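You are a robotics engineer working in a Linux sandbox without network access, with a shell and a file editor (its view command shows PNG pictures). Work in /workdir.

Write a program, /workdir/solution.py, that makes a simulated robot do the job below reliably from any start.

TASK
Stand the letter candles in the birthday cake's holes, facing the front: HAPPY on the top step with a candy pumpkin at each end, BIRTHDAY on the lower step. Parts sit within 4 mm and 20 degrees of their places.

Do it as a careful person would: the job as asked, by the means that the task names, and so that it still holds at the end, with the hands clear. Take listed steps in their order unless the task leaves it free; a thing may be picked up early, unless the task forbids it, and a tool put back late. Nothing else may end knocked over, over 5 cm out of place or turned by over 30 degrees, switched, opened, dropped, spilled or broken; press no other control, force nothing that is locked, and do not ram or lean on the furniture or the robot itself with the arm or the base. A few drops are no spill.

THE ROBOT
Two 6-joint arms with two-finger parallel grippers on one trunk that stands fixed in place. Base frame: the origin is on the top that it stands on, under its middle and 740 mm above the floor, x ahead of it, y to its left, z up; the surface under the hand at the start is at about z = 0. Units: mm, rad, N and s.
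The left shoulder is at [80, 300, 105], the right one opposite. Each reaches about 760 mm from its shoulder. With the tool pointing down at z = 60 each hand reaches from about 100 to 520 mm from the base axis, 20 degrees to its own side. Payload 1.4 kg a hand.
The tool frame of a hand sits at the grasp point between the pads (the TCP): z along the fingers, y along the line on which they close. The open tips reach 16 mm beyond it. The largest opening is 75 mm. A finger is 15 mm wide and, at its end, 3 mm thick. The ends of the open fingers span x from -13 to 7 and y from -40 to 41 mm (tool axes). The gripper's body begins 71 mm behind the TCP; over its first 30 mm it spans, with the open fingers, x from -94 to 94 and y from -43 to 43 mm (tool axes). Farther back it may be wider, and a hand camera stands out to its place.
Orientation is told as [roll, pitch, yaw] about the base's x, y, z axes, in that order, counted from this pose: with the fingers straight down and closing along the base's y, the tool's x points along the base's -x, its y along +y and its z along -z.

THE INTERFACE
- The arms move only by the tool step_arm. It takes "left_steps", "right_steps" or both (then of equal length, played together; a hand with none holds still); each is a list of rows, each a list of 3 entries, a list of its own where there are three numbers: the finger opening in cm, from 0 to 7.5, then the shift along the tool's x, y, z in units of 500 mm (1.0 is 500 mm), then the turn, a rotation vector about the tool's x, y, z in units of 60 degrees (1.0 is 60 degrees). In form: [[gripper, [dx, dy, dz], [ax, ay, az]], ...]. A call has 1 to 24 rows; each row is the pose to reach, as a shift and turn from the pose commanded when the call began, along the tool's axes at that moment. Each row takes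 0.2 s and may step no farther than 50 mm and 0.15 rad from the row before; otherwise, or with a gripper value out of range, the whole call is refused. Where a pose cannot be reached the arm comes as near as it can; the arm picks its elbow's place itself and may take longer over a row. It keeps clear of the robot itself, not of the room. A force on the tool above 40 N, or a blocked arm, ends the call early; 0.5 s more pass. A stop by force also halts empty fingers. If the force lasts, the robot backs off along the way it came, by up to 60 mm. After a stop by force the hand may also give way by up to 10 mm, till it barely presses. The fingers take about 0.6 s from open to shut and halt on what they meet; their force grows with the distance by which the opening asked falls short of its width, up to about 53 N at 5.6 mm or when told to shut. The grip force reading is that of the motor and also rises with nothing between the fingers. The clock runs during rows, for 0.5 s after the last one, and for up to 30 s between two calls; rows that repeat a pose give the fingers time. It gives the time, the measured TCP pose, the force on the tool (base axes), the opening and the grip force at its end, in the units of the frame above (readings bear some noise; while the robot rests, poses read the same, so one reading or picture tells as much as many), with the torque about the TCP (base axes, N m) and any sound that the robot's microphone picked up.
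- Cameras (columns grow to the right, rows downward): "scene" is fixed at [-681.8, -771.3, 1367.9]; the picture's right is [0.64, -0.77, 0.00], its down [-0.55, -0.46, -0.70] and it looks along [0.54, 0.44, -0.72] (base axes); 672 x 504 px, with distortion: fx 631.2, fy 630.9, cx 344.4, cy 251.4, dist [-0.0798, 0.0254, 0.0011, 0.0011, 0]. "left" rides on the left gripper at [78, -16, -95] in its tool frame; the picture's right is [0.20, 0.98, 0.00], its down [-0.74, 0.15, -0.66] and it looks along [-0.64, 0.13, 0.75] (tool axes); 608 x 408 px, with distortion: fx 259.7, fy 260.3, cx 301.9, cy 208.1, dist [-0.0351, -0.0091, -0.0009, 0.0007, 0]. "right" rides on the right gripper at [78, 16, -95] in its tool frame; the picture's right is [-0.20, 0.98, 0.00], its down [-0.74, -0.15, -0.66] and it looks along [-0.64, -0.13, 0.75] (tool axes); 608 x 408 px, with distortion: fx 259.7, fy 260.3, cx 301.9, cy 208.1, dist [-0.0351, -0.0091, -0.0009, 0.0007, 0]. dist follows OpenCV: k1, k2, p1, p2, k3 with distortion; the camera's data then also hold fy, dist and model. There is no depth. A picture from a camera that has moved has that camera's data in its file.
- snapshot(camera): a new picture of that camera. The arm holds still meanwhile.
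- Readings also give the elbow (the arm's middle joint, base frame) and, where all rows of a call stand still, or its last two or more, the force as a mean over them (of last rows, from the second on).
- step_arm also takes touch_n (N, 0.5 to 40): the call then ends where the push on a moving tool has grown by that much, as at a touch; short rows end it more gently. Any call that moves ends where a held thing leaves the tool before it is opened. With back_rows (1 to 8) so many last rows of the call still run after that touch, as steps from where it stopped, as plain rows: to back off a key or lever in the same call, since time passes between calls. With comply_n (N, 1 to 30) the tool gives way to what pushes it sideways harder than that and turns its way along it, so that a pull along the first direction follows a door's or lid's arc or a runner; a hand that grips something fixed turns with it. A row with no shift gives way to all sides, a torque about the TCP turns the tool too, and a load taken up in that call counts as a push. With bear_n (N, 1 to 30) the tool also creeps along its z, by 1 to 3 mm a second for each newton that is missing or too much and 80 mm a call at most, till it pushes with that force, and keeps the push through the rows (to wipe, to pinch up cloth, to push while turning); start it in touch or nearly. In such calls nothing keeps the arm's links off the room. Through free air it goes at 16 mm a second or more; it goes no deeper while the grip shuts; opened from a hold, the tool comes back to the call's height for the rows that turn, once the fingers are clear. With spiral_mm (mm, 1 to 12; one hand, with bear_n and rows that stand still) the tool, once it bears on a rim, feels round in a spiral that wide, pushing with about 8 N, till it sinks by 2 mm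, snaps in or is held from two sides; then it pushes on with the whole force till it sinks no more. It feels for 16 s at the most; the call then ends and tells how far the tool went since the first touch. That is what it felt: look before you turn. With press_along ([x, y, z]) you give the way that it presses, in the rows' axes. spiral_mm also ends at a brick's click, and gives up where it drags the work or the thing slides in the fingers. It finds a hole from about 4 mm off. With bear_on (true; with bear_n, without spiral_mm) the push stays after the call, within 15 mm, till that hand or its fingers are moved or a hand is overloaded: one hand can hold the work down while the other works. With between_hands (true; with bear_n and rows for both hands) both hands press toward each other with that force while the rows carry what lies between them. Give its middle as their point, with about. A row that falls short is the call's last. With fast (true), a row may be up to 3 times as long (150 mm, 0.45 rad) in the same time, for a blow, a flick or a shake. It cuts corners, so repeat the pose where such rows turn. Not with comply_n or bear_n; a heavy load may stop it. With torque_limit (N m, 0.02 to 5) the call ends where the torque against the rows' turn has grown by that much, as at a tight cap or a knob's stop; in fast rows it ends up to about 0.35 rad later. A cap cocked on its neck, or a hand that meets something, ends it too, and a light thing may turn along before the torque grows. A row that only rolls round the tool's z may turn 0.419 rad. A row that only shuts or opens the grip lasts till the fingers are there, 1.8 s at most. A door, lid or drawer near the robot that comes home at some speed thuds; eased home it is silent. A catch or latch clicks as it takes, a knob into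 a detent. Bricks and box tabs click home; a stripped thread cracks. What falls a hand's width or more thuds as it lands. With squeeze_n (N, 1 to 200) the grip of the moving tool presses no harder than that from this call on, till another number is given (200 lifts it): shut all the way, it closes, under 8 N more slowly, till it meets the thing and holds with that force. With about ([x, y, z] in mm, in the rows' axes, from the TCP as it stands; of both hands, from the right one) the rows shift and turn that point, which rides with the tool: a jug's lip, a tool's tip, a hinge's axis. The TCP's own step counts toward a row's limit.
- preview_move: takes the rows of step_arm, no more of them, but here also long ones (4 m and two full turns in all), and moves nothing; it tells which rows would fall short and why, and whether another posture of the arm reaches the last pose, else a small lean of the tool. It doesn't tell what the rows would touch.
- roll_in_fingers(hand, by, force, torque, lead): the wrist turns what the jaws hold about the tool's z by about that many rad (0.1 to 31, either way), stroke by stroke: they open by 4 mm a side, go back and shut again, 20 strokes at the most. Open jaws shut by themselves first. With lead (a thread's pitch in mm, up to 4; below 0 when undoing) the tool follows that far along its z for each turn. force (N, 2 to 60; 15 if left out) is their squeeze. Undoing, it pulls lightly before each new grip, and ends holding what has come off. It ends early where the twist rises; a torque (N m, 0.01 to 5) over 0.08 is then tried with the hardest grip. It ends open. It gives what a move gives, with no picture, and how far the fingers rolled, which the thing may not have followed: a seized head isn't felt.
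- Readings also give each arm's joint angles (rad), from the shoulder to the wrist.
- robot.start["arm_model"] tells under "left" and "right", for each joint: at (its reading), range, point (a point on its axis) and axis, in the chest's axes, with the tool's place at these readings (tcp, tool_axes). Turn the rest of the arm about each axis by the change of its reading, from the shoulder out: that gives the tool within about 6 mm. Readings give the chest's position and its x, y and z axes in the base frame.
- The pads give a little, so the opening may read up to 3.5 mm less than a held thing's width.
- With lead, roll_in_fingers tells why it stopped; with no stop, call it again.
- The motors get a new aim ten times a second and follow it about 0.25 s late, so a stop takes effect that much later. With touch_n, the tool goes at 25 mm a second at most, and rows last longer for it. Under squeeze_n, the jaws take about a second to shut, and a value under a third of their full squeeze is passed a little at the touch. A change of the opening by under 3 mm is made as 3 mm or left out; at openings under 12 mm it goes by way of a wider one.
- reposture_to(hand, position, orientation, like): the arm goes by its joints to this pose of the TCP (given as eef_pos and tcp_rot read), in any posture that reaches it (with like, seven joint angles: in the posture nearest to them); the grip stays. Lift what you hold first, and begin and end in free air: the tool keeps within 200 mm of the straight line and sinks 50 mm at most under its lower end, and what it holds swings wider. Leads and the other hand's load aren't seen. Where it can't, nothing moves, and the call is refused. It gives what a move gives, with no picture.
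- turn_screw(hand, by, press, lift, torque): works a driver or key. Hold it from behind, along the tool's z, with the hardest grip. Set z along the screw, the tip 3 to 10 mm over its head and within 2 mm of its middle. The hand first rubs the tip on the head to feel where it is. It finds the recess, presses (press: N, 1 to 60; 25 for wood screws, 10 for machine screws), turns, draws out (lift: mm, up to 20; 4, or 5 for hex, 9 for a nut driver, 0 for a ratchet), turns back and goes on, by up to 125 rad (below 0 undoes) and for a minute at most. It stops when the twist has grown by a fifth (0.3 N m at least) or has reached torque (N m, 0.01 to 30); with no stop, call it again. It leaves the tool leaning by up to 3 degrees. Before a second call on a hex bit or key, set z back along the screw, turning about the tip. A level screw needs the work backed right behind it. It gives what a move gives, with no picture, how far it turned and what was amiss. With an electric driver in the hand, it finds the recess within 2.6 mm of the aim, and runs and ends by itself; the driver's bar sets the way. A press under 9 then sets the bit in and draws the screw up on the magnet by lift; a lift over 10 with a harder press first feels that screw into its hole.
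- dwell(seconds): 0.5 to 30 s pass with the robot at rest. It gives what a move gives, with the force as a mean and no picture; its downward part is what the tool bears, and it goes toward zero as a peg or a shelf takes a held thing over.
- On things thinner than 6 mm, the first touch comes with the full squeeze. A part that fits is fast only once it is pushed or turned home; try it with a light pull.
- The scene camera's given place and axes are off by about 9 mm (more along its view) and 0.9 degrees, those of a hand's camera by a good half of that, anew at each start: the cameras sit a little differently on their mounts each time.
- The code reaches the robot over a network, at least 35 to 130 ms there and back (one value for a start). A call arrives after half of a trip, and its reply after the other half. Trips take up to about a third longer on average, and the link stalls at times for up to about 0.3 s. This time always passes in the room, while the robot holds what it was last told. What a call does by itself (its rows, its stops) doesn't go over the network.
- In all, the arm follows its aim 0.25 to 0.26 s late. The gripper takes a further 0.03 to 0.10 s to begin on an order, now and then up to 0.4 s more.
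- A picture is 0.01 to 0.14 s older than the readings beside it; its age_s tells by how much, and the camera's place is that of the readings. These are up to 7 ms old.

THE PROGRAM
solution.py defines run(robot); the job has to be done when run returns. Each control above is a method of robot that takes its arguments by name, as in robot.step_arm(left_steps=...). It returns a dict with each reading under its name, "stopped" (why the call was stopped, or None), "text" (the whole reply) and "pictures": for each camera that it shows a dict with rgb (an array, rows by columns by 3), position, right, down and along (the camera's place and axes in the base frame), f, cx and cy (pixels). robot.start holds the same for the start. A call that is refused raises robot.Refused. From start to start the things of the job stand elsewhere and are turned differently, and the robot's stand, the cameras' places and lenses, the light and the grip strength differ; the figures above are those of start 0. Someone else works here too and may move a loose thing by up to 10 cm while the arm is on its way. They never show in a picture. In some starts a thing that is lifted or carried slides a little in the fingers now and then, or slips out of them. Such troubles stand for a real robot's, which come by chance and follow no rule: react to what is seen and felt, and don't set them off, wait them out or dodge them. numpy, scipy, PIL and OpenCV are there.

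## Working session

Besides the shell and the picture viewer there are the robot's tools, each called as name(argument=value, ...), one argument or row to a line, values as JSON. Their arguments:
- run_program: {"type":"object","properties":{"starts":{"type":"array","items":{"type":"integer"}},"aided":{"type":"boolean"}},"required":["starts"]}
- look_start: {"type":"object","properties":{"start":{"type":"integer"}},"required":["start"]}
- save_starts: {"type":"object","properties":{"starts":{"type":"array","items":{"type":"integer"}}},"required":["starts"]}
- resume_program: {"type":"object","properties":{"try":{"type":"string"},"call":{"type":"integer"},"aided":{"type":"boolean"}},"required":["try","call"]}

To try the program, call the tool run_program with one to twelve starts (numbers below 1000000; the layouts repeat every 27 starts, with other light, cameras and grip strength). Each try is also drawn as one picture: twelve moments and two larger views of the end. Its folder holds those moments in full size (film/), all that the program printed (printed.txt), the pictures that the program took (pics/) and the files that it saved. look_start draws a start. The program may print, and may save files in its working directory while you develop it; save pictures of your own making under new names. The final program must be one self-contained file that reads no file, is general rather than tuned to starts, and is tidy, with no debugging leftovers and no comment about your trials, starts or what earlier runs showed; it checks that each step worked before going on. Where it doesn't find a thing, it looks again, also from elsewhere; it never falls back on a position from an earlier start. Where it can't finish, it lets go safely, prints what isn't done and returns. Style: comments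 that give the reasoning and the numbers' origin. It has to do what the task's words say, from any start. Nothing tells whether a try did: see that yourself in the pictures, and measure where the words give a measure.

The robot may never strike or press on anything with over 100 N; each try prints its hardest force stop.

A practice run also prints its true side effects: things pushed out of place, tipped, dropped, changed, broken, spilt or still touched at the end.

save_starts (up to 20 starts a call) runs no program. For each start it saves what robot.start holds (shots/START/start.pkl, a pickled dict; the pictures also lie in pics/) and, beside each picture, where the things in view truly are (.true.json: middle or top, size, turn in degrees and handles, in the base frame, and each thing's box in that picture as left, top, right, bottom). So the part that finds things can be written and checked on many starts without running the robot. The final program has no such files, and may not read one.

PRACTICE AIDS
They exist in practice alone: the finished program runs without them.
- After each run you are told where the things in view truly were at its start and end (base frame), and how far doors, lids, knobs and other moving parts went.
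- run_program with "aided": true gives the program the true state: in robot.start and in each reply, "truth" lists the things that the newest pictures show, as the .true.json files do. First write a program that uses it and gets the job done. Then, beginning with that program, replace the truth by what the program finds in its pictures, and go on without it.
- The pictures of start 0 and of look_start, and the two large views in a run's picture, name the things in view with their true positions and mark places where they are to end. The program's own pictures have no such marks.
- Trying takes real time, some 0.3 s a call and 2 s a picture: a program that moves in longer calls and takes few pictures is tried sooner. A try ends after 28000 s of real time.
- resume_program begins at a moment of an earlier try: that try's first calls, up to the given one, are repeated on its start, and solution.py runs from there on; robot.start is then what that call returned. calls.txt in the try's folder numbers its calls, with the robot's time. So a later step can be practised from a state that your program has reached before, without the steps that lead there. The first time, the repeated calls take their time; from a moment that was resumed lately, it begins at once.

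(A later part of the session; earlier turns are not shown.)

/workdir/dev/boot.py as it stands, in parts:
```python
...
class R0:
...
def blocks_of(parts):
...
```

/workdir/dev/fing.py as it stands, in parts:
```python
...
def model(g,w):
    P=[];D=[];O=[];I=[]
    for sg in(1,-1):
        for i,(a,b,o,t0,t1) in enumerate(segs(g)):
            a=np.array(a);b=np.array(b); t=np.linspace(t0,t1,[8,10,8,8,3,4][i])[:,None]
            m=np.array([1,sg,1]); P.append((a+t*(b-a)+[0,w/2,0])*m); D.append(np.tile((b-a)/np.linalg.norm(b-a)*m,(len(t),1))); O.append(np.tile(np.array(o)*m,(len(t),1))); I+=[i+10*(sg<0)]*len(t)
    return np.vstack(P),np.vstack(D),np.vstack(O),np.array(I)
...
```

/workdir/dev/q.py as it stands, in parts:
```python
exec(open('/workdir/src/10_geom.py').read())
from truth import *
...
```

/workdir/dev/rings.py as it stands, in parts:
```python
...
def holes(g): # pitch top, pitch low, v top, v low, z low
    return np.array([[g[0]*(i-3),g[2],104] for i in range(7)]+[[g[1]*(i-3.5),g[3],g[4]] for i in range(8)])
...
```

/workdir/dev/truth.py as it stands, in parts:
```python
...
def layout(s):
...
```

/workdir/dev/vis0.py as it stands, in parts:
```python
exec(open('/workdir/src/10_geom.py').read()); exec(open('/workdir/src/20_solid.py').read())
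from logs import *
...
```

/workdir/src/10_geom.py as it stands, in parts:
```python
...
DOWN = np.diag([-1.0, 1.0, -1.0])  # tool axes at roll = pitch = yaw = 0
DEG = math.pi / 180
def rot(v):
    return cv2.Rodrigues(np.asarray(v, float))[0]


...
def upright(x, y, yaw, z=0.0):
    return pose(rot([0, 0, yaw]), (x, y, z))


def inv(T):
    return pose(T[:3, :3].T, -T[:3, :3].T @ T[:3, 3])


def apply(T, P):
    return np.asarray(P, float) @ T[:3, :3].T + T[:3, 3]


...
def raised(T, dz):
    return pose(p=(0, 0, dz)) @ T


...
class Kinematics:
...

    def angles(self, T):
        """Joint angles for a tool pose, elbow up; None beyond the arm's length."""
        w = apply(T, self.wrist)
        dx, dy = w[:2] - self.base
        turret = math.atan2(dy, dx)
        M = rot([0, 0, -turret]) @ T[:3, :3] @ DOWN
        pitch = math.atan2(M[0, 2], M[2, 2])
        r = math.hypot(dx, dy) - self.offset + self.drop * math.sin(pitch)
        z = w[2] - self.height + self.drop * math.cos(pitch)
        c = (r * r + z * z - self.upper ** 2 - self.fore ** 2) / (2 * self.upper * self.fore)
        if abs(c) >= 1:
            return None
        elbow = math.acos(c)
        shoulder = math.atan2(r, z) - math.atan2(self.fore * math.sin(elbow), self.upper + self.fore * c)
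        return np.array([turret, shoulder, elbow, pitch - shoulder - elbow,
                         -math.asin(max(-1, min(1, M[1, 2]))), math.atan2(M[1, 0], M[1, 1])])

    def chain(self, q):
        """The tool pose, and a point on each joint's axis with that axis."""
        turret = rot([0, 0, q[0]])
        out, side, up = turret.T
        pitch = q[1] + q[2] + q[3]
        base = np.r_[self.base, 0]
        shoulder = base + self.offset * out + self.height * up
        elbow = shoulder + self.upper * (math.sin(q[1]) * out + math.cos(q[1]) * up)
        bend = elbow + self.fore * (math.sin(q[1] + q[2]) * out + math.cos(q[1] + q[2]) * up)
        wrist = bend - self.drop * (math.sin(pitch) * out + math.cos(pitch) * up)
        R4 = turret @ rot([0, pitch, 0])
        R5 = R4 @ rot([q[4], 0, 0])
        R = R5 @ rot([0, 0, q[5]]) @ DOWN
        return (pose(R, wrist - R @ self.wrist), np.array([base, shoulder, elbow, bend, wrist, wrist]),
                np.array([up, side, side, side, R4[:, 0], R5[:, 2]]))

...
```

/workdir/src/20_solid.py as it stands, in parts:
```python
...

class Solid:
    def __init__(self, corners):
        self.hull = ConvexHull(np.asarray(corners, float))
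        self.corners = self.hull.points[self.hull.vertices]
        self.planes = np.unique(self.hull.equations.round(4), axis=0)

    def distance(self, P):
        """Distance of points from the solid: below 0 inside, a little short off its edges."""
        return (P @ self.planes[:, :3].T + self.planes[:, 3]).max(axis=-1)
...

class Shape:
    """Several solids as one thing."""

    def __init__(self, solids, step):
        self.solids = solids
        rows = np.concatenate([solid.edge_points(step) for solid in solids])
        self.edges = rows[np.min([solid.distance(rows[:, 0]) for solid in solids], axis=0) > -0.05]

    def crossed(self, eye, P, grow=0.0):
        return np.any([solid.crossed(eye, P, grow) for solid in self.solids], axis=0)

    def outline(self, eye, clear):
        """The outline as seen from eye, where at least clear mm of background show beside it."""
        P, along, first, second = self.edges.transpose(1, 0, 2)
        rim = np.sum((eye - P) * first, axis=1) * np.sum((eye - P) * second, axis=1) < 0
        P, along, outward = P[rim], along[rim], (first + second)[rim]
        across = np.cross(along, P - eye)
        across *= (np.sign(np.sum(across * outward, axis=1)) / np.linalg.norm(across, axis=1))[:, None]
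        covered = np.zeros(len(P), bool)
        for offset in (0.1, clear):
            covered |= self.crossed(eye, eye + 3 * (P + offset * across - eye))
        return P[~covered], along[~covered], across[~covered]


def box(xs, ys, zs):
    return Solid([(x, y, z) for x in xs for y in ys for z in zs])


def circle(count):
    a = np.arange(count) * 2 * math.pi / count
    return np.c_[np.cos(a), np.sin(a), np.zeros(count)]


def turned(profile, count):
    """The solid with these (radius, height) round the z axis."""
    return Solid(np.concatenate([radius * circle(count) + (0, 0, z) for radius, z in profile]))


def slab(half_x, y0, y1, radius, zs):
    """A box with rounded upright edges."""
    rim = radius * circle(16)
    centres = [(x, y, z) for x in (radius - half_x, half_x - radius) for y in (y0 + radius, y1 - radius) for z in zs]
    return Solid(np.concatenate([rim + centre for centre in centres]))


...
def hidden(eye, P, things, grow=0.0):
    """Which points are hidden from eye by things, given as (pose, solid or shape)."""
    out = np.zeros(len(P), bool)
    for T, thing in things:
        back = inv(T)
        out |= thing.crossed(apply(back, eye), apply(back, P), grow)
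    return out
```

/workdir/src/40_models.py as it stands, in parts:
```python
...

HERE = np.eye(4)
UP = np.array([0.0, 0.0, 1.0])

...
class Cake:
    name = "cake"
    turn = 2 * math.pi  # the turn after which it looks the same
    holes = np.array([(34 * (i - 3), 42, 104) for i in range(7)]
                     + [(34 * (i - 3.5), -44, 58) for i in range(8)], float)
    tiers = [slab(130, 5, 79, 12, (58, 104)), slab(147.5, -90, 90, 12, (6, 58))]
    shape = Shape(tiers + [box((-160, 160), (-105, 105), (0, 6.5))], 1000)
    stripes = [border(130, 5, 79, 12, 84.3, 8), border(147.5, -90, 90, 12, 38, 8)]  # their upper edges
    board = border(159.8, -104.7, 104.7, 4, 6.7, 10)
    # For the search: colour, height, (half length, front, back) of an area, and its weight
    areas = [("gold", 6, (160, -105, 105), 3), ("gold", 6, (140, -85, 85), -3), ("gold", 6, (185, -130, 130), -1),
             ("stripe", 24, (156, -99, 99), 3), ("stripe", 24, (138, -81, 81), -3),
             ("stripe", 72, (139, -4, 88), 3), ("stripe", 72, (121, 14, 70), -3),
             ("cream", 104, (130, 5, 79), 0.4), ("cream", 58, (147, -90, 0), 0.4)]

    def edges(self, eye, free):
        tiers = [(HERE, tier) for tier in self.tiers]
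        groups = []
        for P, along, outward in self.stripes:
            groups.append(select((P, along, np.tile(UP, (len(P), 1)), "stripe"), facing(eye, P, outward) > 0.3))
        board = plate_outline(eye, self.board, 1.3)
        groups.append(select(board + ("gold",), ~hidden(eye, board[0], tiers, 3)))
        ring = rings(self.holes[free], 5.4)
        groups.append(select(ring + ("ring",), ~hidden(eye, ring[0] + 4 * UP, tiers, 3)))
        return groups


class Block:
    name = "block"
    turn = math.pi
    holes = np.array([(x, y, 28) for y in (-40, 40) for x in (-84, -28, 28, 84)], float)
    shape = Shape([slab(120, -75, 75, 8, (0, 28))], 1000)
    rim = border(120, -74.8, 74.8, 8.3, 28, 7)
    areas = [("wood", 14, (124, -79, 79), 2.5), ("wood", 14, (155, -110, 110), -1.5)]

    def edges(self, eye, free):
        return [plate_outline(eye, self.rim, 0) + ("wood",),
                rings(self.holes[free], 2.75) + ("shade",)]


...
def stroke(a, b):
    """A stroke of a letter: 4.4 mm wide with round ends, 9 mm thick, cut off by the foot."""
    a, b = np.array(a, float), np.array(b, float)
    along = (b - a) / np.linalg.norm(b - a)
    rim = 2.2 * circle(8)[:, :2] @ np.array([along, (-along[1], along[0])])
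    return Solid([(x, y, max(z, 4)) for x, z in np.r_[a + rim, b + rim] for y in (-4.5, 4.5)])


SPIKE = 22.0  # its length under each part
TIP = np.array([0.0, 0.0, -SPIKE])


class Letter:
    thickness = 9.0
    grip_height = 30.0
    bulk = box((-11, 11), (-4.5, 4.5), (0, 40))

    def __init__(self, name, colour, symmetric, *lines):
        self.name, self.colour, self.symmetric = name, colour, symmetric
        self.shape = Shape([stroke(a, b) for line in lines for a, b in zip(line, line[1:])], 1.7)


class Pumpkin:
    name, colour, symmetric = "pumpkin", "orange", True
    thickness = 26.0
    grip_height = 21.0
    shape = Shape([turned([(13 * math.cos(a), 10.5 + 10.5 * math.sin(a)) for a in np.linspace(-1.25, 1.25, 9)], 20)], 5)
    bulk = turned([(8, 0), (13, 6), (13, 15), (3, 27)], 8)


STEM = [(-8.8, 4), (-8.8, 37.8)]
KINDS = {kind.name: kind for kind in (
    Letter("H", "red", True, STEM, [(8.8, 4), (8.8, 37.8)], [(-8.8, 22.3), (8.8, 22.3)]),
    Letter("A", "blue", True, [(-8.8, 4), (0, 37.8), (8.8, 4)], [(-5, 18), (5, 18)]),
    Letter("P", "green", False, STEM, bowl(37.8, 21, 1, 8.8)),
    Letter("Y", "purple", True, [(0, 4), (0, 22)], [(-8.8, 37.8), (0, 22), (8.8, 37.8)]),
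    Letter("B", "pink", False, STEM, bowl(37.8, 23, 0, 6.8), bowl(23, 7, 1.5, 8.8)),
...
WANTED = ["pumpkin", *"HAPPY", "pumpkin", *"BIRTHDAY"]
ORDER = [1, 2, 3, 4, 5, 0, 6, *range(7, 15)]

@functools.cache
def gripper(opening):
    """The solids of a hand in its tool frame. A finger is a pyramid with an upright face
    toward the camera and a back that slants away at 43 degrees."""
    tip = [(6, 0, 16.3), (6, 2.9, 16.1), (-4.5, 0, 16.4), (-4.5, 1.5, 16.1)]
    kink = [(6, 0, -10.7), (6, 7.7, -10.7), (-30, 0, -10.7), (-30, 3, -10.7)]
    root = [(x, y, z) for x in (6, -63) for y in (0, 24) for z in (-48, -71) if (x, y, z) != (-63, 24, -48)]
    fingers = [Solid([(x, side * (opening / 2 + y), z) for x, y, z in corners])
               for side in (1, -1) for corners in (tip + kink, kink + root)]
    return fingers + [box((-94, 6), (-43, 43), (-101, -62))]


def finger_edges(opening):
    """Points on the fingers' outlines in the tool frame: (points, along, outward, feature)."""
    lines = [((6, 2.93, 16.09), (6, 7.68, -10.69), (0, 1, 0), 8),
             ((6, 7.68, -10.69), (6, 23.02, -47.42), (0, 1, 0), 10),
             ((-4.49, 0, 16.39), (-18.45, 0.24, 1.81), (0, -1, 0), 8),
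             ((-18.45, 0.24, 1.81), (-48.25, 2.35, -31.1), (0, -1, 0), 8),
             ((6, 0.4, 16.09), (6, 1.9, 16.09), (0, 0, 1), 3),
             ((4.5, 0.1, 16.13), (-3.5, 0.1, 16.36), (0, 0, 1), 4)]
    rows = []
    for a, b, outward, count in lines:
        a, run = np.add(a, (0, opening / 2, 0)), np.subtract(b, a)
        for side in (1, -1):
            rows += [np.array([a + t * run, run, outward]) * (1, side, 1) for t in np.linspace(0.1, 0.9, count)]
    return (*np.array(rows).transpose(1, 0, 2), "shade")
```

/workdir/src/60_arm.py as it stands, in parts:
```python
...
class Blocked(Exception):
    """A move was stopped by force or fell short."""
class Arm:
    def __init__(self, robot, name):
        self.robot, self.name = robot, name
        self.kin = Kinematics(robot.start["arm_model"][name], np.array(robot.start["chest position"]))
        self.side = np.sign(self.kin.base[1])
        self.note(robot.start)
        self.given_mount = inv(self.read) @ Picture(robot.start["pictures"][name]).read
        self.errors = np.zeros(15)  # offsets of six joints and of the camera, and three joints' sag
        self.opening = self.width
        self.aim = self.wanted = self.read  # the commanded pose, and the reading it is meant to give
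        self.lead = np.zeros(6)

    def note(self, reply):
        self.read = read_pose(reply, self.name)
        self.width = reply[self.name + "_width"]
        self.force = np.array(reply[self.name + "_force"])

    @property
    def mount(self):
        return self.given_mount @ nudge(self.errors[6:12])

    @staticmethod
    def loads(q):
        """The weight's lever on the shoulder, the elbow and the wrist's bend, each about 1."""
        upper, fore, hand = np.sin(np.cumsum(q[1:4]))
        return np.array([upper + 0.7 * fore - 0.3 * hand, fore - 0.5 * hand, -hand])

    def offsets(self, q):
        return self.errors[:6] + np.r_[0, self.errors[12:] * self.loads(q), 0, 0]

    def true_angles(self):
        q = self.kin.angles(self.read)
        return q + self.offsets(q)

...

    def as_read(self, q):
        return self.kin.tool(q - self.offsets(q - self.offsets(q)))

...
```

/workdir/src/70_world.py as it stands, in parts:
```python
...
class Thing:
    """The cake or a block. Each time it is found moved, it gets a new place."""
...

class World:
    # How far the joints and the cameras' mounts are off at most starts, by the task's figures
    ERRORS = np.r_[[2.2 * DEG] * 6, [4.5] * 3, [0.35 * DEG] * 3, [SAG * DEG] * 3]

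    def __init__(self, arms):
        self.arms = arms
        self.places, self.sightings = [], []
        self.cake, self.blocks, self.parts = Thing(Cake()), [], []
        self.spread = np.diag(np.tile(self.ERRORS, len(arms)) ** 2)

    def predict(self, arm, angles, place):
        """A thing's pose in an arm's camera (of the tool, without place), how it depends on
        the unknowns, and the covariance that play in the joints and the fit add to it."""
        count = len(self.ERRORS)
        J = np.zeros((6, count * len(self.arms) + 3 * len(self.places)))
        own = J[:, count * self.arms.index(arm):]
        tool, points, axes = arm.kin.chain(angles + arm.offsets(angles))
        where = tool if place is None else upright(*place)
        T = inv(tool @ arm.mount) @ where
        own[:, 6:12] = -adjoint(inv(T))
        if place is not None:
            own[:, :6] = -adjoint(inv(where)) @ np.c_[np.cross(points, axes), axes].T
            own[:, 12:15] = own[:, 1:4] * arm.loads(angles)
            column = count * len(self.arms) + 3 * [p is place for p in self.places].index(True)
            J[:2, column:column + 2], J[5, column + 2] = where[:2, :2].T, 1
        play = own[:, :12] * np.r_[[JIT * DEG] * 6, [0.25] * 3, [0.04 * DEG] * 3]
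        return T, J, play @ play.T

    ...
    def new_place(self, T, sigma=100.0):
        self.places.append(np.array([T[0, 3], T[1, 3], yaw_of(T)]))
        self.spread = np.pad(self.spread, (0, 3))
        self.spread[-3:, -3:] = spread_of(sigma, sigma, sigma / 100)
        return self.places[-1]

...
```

```bash
cd /workdir && python - <<'EOF'
s=open('src/10_geom.py').read()
old=s[s.index('    def angles(self, T):'):s.index('    def chain(self, q):')]
new='''    def angles(self, T):
        """Joint angles for a tool pose, elbow up; None beyond the arm's length."""
        wrist = apply(T, self.wrist)
        dx, dy = wrist[:2] - self.base
        M = rot([0, 0, -math.atan2(dy, dx)]) @ T[:3, :3] @ DOWN
        return self.posture(wrist, math.atan2(M[0, 2], M[2, 2]),
                            -math.asin(max(-1, min(1, M[1, 2]))), math.atan2(M[1, 0], M[1, 1]))

    def posture(self, wrist, pitch, sideways, roll):
        dx, dy = wrist[:2] - self.base
        r = math.hypot(dx, dy) - self.offset + self.drop * math.sin(pitch)
        z = wrist[2] - self.height + self.drop * math.cos(pitch)
        c = (r * r + z * z - self.upper ** 2 - self.fore ** 2) / (2 * self.upper * self.fore)
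        if abs(c) >= 1:
            return None
        elbow = math.acos(c)
        shoulder = math.atan2(r, z) - math.atan2(self.fore * math.sin(elbow), self.upper + self.fore * c)
        return np.array([math.atan2(dy, dx), shoulder, elbow, pitch - shoulder - elbow, sideways, roll])

    def between(self, a, b, count):
        """Postures from a to b that take the wrist along a straight line."""
        ends = [np.r_[self.chain(q)[1][-1], q[1:4].sum(), q[4:]] for q in (a, b)]
        path = []
        for t in np.linspace(0, 1, count):
            x = (1 - t) * ends[0] + t * ends[1]
            q = self.posture(x[:3], *x[3:])
            path.append(np.clip((1 - t) * a + t * b if q is None else q,
                                np.minimum(self.low + 0.1, np.minimum(a, b)),
                                np.maximum(self.high - 0.1, np.maximum(a, b))))
        return np.array(path)

'''
s=s.replace(old,new); open('src/10_geom.py','w').write(s)

s=open('src/20_solid.py').read()
old=s[s.index('class Solid:'):s.index('def box(')]
new='''class Shape:
    """A union of convex solids, each given by points that it spans. step is the spacing of
    the points on its edges."""

    def __init__(self, solids, step):
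        hulls = [ConvexHull(np.asarray(points, float)) for points in solids]
        self.solids = [hull.points[hull.vertices] for hull in hulls]
        planes = [np.unique(hull.equations.round(4), axis=0) for hull in hulls]
        most = max(map(len, planes))
        self.planes = np.array([np.resize(rows, (most, 4)) for rows in planes])
        edges = np.array([row for hull in hulls for row in self.edge_points(hull, step)])
        self.edges = edges[self.distance(edges[:, 0]) > -0.05]
        self.points = np.concatenate(self.solids + [self.edges[:, 0]])

    @staticmethod
    def edge_points(hull, step):
        """Gives: a point on an edge, the edge's direction, and the normals of its two faces."""
        for face, others in enumerate(hull.neighbors):
            for k, other in enumerate(others):
                first, second = hull.equations[[face, other], :3]
                if other > face and first @ second < 0.9999:
                    a, b = hull.points[np.delete(hull.simplices[face], k)]
                    length = np.linalg.norm(b - a)
                    count = max(1, round(length / step))
                    for i in range(count):
                        yield a + (b - a) * (i + 0.5) / count, (b - a) / length, first, second

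    def distance(self, P):
        """Distance of points from the shape: below 0 inside, a little short off its edges."""
        return (self.planes[..., :3] @ P.T + self.planes[..., 3:]).max(axis=1).min(axis=0)

    def crossed(self, eye, P, grow=0.0):
        """Which of the lines from eye to the points P pass through the shape."""
        start = (self.planes[..., :3] @ eye + self.planes[..., 3] - grow)[..., None]
        rate = self.planes[..., :3] @ (P - eye).T
        rate[np.abs(rate) < 1e-9] = 1e-9
        at = -start / rate
        enter = np.where(rate < 0, at, 0).max(axis=1)
        leave = np.where(rate > 0, at, 1).min(axis=1)
        return (np.maximum(enter, 0) < np.minimum(leave, 1)).any(axis=0)

    def outline(self, eye, clear):
        """The outline as seen from eye, where at least clear mm of background show beside it."""
        P, along, first, second = self.edges.transpose(1, 0, 2)
        rim = np.sum((eye - P) * first, axis=1) * np.sum((eye - P) * second, axis=1) < 0
        P, along, outward = P[rim], along[rim], (first + second)[rim]
        across = np.cross(along, P - eye)
        across *= (np.sign(np.sum(across * outward, axis=1)) / np.linalg.norm(across, axis=1))[:, None]
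        covered = np.zeros(len(P), bool)
        for offset in (0.1, clear):
            covered |= self.crossed(eye, eye + 3 * (P + offset * across - eye))
        return P[~covered], along[~covered], across[~covered]


'''
s=s.replace(old,new)
s=s.replace("return Solid([(x, y, z) for x in xs for y in ys for z in zs])","return np.array([(x, y, z) for x in xs for y in ys for z in zs], float)")
s=s.replace("return Solid(np.concatenate([radius * circle(count) + (0, 0, z) for radius, z in profile]))","return np.concatenate([radius * circle(count) + (0, 0, z) for radius, z in profile])")
s=s.replace("return Solid(np.concatenate([rim + centre for centre in centres]))","return np.concatenate([rim + centre for centre in centres])").replace("rim = radius * circle(16)","rim = radius * circle(8)")
s=s.replace("given as (pose, solid or shape)","given as (pose, shape)")
open('src/20_solid.py','w').write(s)

s=open('src/40_models.py').read()
s=s.replace('''    tiers = [slab(130, 5, 79, 12, (58, 104)), slab(147.5, -90, 90, 12, (6, 58))]
    shape = Shape(tiers + [box((-160, 160), (-105, 105), (0, 6.5))], 1000)
''','''    tiers = Shape([slab(130, 5, 79, 12, (58, 104)), slab(147.5, -90, 90, 12, (6, 58))], 1000)
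    shape = Shape(tiers.solids + [box((-160, 160), (-105, 105), (0, 6.5))], 15)
''').replace("tiers = [(HERE, tier) for tier in self.tiers]\n        ","").replace("~hidden(eye, board[0], tiers, 3)","~self.tiers.crossed(eye, board[0], 3)").replace("~hidden(eye, ring[0] + 4 * UP, tiers, 3)","~self.tiers.crossed(eye, ring[0] + 4 * UP, 3)")
s=s.replace("HERE = np.eye(4)\n","").replace("(0, 28))], 1000)","(0, 28))], 15)")
s=s.replace("return Solid([(x, y, max(z, 4)) for x, z in np.r_[a + rim, b + rim] for y in (-4.5, 4.5)])","return [(x, y, max(z, 4)) for x, z in np.r_[a + rim, b + rim] for y in (-4.5, 4.5)]")
old=s[s.index('class Letter:'):s.index('STEM = ')]
new='''class Letter:
    thickness = 9.0
    middle = np.array([0.0, 0.0, 21.0])  # where the pads take it
    bulk = Shape([box((-11, 11), (-4.5, 4.5), (0, 40)), box((-9, 9), (-0.5, 0.5), (40, 45))], 12)  # with wicks

    def __init__(self, name, colour, symmetric, *lines):
        self.name, self.symmetric = name, symmetric
        self.pieces = [(Shape([stroke(a, b) for line in lines for a, b in zip(line, line[1:])], 1.7), colour)]


class Pumpkin:
    name, symmetric = "pumpkin", True
    thickness = 26.0
    middle = np.array([0.0, 0.0, 11.5])
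    bulk = Shape([turned([(8, 0), (13.5, 6), (13.5, 15), (3, 27)], 8)], 30)
    body = turned([(13 * math.cos(a), 10.5 + 10.5 * math.sin(a)) for a in np.linspace(-1.25, 1.25, 9)], 20)
    pieces = [(Shape([body], 5), "orange"), (Shape([turned([(2.5, 21), (1.8, 27)], 8)], 1.5), "green")]


'''
s=s.replace(old,new)
old=s[s.index('@functools.cache\ndef gripper'):s.index('def finger_edges')]
new='''@functools.cache
def gripper(opening):
    """The fingers and their carriage in the tool frame. A finger is a pyramid with an upright
    face toward the camera and a back that slants away at 43 degrees."""
    tip = [(6, 0, 16.3), (6, 2.9, 16.1), (-4.5, 0, 16.4), (-4.5, 1.5, 16.1)]
    kink = [(6, 0, -10.7), (6, 7.7, -10.7), (-30, 0, -10.7), (-30, 3, -10.7)]
    root = [(x, y, z) for x in (6, -63) for y in (0, 24) for z in (-48, -71) if (x, y, z) != (-63, 24, -48)]
    fingers = [[(x, side * (opening / 2 + y), z) for x, y, z in corners]
               for side in (1, -1) for corners in (tip + kink, kink + root)]
    return Shape(fingers + [box((-94, 6), (-43, 43), (-101, -62))], 1000)


@functools.cache
def hand(opening, side):
    """The same with the camera (a 28 mm cube on a stalk) and the wrist's motors."""
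    camera = box((59, 97), (-16 * side - 16, -16 * side + 16), (-114, -76))
    stalk = np.r_[camera[::2], box((0, 0), (-10, 10), (-160, -130))]
    return Shape(gripper(opening).solids + [camera, stalk, box((-84, 0), (-40, 40), (-200, -101))], 1000)


'''
s=s.replace(old,new); open('src/40_models.py','w').write(s)
EOF
cat > src/80_plan.py <<'EOF'


# --------------------------------------------------------------------------------------
# Planning: what is in the way, paths, and which grips take a part to its hole
# --------------------------------------------------------------------------------------

HOVER = SPIKE + 13  # the lift at which a spike, or the fingers' ends, are well clear
TILTS = np.array([0, 8, 14, 20, 26, 32, 38]) * DEG
# The robot's camera pole and the arms' pedestals
POSTS = Shape([turned([(52, 0), (52, 50)], 8), turned([(35, 0), (35, 500)], 8)]
              + [turned([(55, 0), (55, 140)], 8) + (60, y, 0) for y in (300, -300)], 25)


class Room:
    """Everything that the hands must not touch, but for one part."""

    def __init__(self, world, without=None):
        standing = [(thing.pose, thing.model.shape) for thing in world.things]
        # The instruction card stands behind the things and leans back by 30 degrees.
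        self.rear = max([apply(T, shape.points)[:, 0].max() for T, shape in standing], default=300)
        standing.append((np.eye(4), POSTS))
        self.large = [(inv(T), shape) for T, shape in standing]
        standing += [(part.pose, part.kind.bulk) for part in world.parts if part is not without and part.on]
        self.points = np.concatenate([apply(T, shape.points) for T, shape in standing])

    def clearance(self, T, shape):
        own = apply(T, shape.points)
        gaps = [own[:, 2].min(), (self.rear - own[:, 0] + own[:, 2] * math.tan(30 * DEG)).min() + 20]
        gaps += [thing.distance(apply(back, own)).min() for back, thing in self.large]
        near = np.all((self.points > own.min(axis=0) - 40) & (self.points < own.max(axis=0) + 40), axis=1)
        if near.any():
            gaps.append(shape.distance(apply(inv(T), self.points[near])).min())
        return min(gaps)

    def clearance_of(self, arm, q, opening):
        tool = arm.kin.tool(q)
        gap = self.clearance(tool, hand(round(opening), arm.side))
        if arm.held:
            gap = min(gap, self.clearance(tool @ arm.held.local, CARRIED))
        return gap


def lifted(q, turn):
    """Raising the shoulder alone lifts the hand, and never runs another joint into its end."""
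    return q - (0, turn, 0, 0, 0, 0)


def path_to(room, arm, goal, opening, margin=20):
    """Up, across and down again, no higher than keeps margin mm from everything."""
    start = arm.true_angles()
    turns = np.arange(0, 0.7, 0.07)
    ends = [[turn for turn in turns if room.clearance_of(arm, lifted(q, turn), opening) > margin]
            for q in (start, goal)]
    for up, down in sorted(((a, b) for a in ends[0] for b in ends[1]), key=lambda pair: sum(pair) + max(pair)):
        across = arm.kin.between(lifted(start, up), lifted(goal, down), 121)
        if all(room.clearance_of(arm, across[k], opening) > margin for k in [60, 30, 90, *range(4, 120, 4)]):
            return np.r_[np.linspace(start, across[0], 30), across, np.linspace(across[-1], goal, 30)]
    raise Blocked(f"the {arm.name} arm finds no free way")


def grip(kind, turn, tilt):
    """The tool's pose in a standing part's frame: the fingers close on its two faces (turn 0 or
    pi), and lean along them with the camera going down. The pads' middle is 10 mm past the TCP."""
    return pose(rot([0, 0, turn]) @ DOWN @ rot([0, -tilt, 0]), kind.middle) @ pose(p=(0, 0, -10))


def open_for(kind):
    return round(kind.thickness + 15)


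def grip_cost(room, arm, kind, tool):
    """How awkward it is to take or leave a part with this tool pose; infinite if it can't be done."""
    spare = min(arm.spare(T) for T in (tool, raised(tool, HOVER)))
    if spare < 0.02:
        return math.inf
    gap = min(room.clearance(tool, hand(round(opening), arm.side)) for opening in (kind.thickness, open_for(kind)))
    if gap < 2:
        return math.inf
    return 60 * max(0, 0.12 - spare) + 1.2 * max(0, 8 - gap)


def next_move(world, part, hole):
    """The first move (arm, turn, tilt, holder, hole, yaw) of the best route of a part to a hole
    of the cake, with the route's cost. Where no single grip serves at both ends, the part is
    stood in a free hole on the way, at any yaw, and taken anew: twice at the most."""
    room, kind = Room(world, part), part.kind
    turns = np.arange(12) * math.pi / 6 if kind.name == "pumpkin" else (0, math.pi)
    grips = [(arm, turn, tilt) for arm in world.arms for turn in turns for tilt in TILTS]
    # At about 20 degrees the hand's camera sees the spike, and the fingers stand clear of neighbours.
    per_move = np.array([10 + 8 * abs(tilt - 20 * DEG) for _, _, tilt in grips])

    def costs(T):
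        return np.array([grip_cost(room, arm, kind, T @ grip(kind, turn, tilt)) for arm, turn, tilt in grips])

    def station(thing, index, yaw):
        return thing.pose @ pose(rot([0, 0, yaw]), thing.model.holes[index])

    take = costs(part.pose) + per_move
    if kind.name == "pumpkin":  # it is round, so it may arrive at any yaw; unturned is a little better
        leave = costs(station(world.cake, hole, 0)).reshape(len(world.arms), 12, -1)
        options = np.array([take + np.roll(leave, -k, axis=1).ravel() + 0.5 * min(k, 12 - k) for k in range(12)])
        k, first = np.unravel_index(options.argmin(), options.shape)
        best = options[k, first], (*grips[first], world.cake, hole, k * math.pi / 6)
        leave = np.repeat(leave.min(axis=1, keepdims=True), 12, axis=1).ravel()
    else:
        leave = costs(station(world.cake, hole, 0))
        first = (take + leave).argmin()
        best = take[first] + leave[first], (*grips[first], world.cake, hole, 0.0)
    if best[0] < 21 or not np.isfinite(take.min() + leave.min()):
        return best
    stations, table = [], []
    for thing in world.things:
        for index in world.free_holes(thing, part):
            if thing is world.cake and index != hole and WANTED[index] == kind.name:
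                continue  # there it would look as if it had been set out of its order
            for k in range(1 if kind.name == "pumpkin" else 6):
                here = costs(station(thing, index, k * math.pi / 6)) + (0 if thing is world.cake else 1.5)
                stations.append((thing, index, k * math.pi / 6))
                table.append(here)
                if kind.name != "pumpkin":  # half a turn on, the two sides change places
                    stations.append((thing, index, k * math.pi / 6 + math.pi))
                    table.append(here.reshape(len(world.arms), 2, -1)[:, ::-1].ravel())
    table = np.array(table)
    onward = (table + per_move + leave).min(axis=1)  # from each station to the hole in one move
    onward = np.minimum(onward, (table + per_move + (table + onward[:, None]).min(axis=0)).min(axis=1))
    total = take + table + onward[:, None]
    stop, first = np.unravel_index(total.argmin(), total.shape)
    return min(best, (total[stop, first], (*grips[first], *stations[stop])), key=lambda option: option[0])
EOF
python - <<'EOF'
s=open('/workdir/src/70_world.py').read()
s=s.replace('''class World:
''','''class Part:
    """A candle or a pumpkin. local is its pose in the frame of what it stands on or, while it is
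    held, of the tool."""

    def __init__(self, kind, on, local):
        self.kind, self.on, self.local = kind, on, local

    @property
    def pose(self):
        return self.on.pose @ self.local

    @property
    def hole(self):
        """The hole that it stands in, if any."""
        off = np.linalg.norm(self.on.model.holes - self.local[:3, 3], axis=1)
        return int(off.argmin()) if off.min() < 5 else None


class World:
''')
s=s.replace('''    def predict(self''','''    @property
    def things(self):
        return [thing for thing in [self.cake] + self.blocks if thing.place is not None]

    def free_holes(self, thing, without=None):
        others = [part.local[:3, 3] for part in self.parts if part.on is thing and part is not without]
        return [i for i, hole in enumerate(thing.model.holes) if all(np.linalg.norm(hole - p) > 20 for p in others)]

    def predict(self''')
open('/workdir/src/70_world.py','w').write(s)
s=open('/workdir/src/60_arm.py').read()
s=s.replace("self.side = np.sign(self.kin.base[1])","self.side = 1 if name == \"left\" else -1").replace("        self.lead = np.zeros(6)\n\n    def note","        self.lead = np.zeros(6)\n        self.held = None\n\n    def note")
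s=s.replace('''    def as_read(self''','''    def spare(self, T):
        """The room that the joints have left at a tool pose; their ends go by their readings."""
        q = self.kin.angles(T)
        return -1.0 if q is None else self.kin.spare(q - self.offsets(q))

    def as_read(self''')
open('/workdir/src/60_arm.py','w').write(s)
s=open('/workdir/src/40_models.py').read()
s=s.replace('''TIP = np.array([0.0, 0.0, -SPIKE])
''','''TIP = np.array([0.0, 0.0, -SPIKE])
CARRIED = Shape([np.r_[box((-12, 12), (-8, 8), (0, 40)), [TIP]]], 1000)  # about the room that any part takes
''')
open('/workdir/src/40_models.py','w').write(s)
EOF
cd dev && cat > p1.py <<'EOF'
from boot import *
from truth import start
def world_of(s,rng=None):
    cake,parts=layout(s); st=start(9); w=World([Arm(R0(st),h) for h in('left','right')])
    if rng is not None:
        for a in w.arms: a.errors[:6]=rng.normal(0,2*DEG,6)
    w.cake.place=w.new_place(upright(cake[0],cake[1],cake[2]*DEG))
    for B in blocks_of(parts): t=Thing(Block()); t.place=w.new_place(B); w.blocks.append(t)
    for c,x,y,yaw in parts:
        t=w.blocks[y<cake[1]]; w.parts.append(Part(KINDS['pumpkin' if c=='@' else c],t,inv(t.pose)@upright(x,y,yaw*DEG,28)))
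    return w
if __name__=='__main__':
  rng=np.random.default_rng(int(sys.argv[1])) if int(sys.argv[1]) else None
  for s in map(int,sys.argv[2:]):
    w=world_of(s,rng); done=[]; o=''; t0=time.time(); n=0
    for hole in ORDER:
        cand=[(next_move(w,p,hole),p) for p in w.parts if p.kind.name==WANTED[hole] and p not in done]
        (cost,mv),p=min(cand,key=lambda c:c[0][0]); o+=' '+WANTED[hole][0]+':'
        for k in range(5):
            if not np.isfinite(cost): o+='XXXX'; p.on=w.cake; p.local=pose(p=Cake.holes[hole]); break
            arm,turn,tilt,th,i,yaw=mv; o+=f'{arm.name[0].upper()}{round(tilt/DEG)}'+('b' if th is not w.cake else ''); n+=1
            p.on=th; p.local=pose(rot([0,0,yaw]),th.model.holes[i])
            if th is w.cake and i==hole and (yaw==0 or p.kind.name=='pumpkin'): o+='!' if cost>17 and p.kind.name!='pumpkin' else ''; break
            cost,mv=next_move(w,p,hole)
        done.append(p)
    print(s,int(layout(s)[0][2]),n,o,round(time.time()-t0),flush=True)
EOF
export OMP_NUM_THREADS=1 OPENBLAS_NUM_THREADS=1; (python p1.py 0 $(seq 0 2 26) > /tmp/a.txt 2>&1 & python p1.py 0 $(seq 1 2 26) > /tmp/b.txt 2>&1; wait); sort -n /tmp/a.txt /tmp/b.txt
```

```text
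                ~~~^^^^^^^^^^^^^^^^^^^^^^^^^^^
                ~~~^^^^^^^^^^^^^^^^^^^^^^^^^^^
    (cost,mv),p=min(cand,key=lambda c:c[0][0]); o+=' '+WANTED[hole][0]+':'
    (cost,mv),p=min(cand,key=lambda c:c[0][0]); o+=' '+WANTED[hole][0]+':'
  File "/workdir/dev/p1.py", line 18, in <module>
  File "/workdir/dev/p1.py", line 18, in <module>
0 -91 15  H:R20 A:L20 P:L20 P:R26 Y:R26 p:L8 p:R8 B:L20 I:R26 R:L20 T:R26 H:R26 D:L20 A:L20 Y:L20 4
Traceback (most recent call last):
Traceback (most recent call last):
ValueError: min() iterable argument is empty
ValueError: min() iterable argument is empty
1 -86 16  H:R20L26 A:L26 P:L26 P:R32 Y:R32 p:L20 p:R32 B:L20 I:R20! R:L20 T:R26 H:R26 D:L20 A:L20 Y:L20 14
2 -93 16  H:R20 A:L20 P:L20 P:R26 Y:R26 p:L8 p:R8 B:L14 I:R26 R:L20 T:R26 H:R26 D:L0 A:L20R26 Y:L8 12
3 -23 18  H:R20L20 A:L20 P:L20 P:R20L20 Y:L20 p:L8 p:R0L26 B:L20 I:R20 R:L20 T:R20 H:R20 D:L20 A:L20 Y:R20 19
4 90 16  H:R14 A:L26 P:R20 P:L20R20 Y:R20 p:R8 p:L8 B:L26 I:R20 R:L26 T:R14 H:R14 D:L26 A:L20 Y:L26 5
5 -13 15  H:R26 A:L20 P:L20 P:R26 Y:L20 p:L8 p:R26 B:L0 I:R20 R:L20 T:R20 H:R20 D:L20 A:L20 Y:R20 6
6 -88 20  H:R26 A:L32! P:R20R26 P:L20R26 Y:R26! p:L26 p:R32 B:L20 I:R20L20 R:L20 T:R26 H:R26 D:L26 A:L8bR38 Y:L20bR38 22
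7 179 16  H:R20 A:L32 P:R26 P:L20R26 Y:R26 p:R20 p:L20 B:L26 I:R26 R:L26 T:R26 H:R26 D:L26 A:L26 Y:L26 7
8 -16 18  H:R20L20 A:L20 P:L20 P:R20L20 Y:L20 p:L8 p:R0L20 B:L20 I:R20 R:L20 T:R20 H:R20 D:L20 A:L20 Y:R20 17
9 -92 17  H:L32 A:L14! P:L20 P:R38 Y:R32 p:L14 p:R20 B:L14 I:R38 R:L0 T:L20 H:R26 D:L20R26 A:L20R26 Y:L0! 17
10 -90 17  H:R32 A:L20 P:L20 P:R20 Y:R26 p:L8 p:R14 B:L20 I:R20L20 R:L20 T:R26 H:R26 D:L8 A:L20R26 Y:L14 14
11 -18 19  H:R20L20 A:L20 P:L20 P:R20L20 Y:L14 p:L8 p:R0L20 B:L0 I:R20 R:L20 T:R20 H:R20 D:L14 A:L20bL20 Y:R20 27
12 -90 17  H:R20 A:L20 P:L20 P:R20 Y:R26 p:L8 p:R8 B:L8 I:R20L20 R:L20 T:R26 H:R20 D:L0 A:L20R26 Y:L8 12
14 -87 16  H:R26 A:L26 P:R26 P:L32! Y:R26 p:L20 p:R20 B:L20 I:R14! R:L20 T:R26 H:R26 D:L20 A:L26 Y:L20bR38 10
16 -92 16  H:R32 A:L20 P:L20 P:R26 Y:R26 p:L14 p:R14 B:L20 I:R26 R:L20 T:R26 H:R26 D:L8 A:L20R26 Y:L14 7
```

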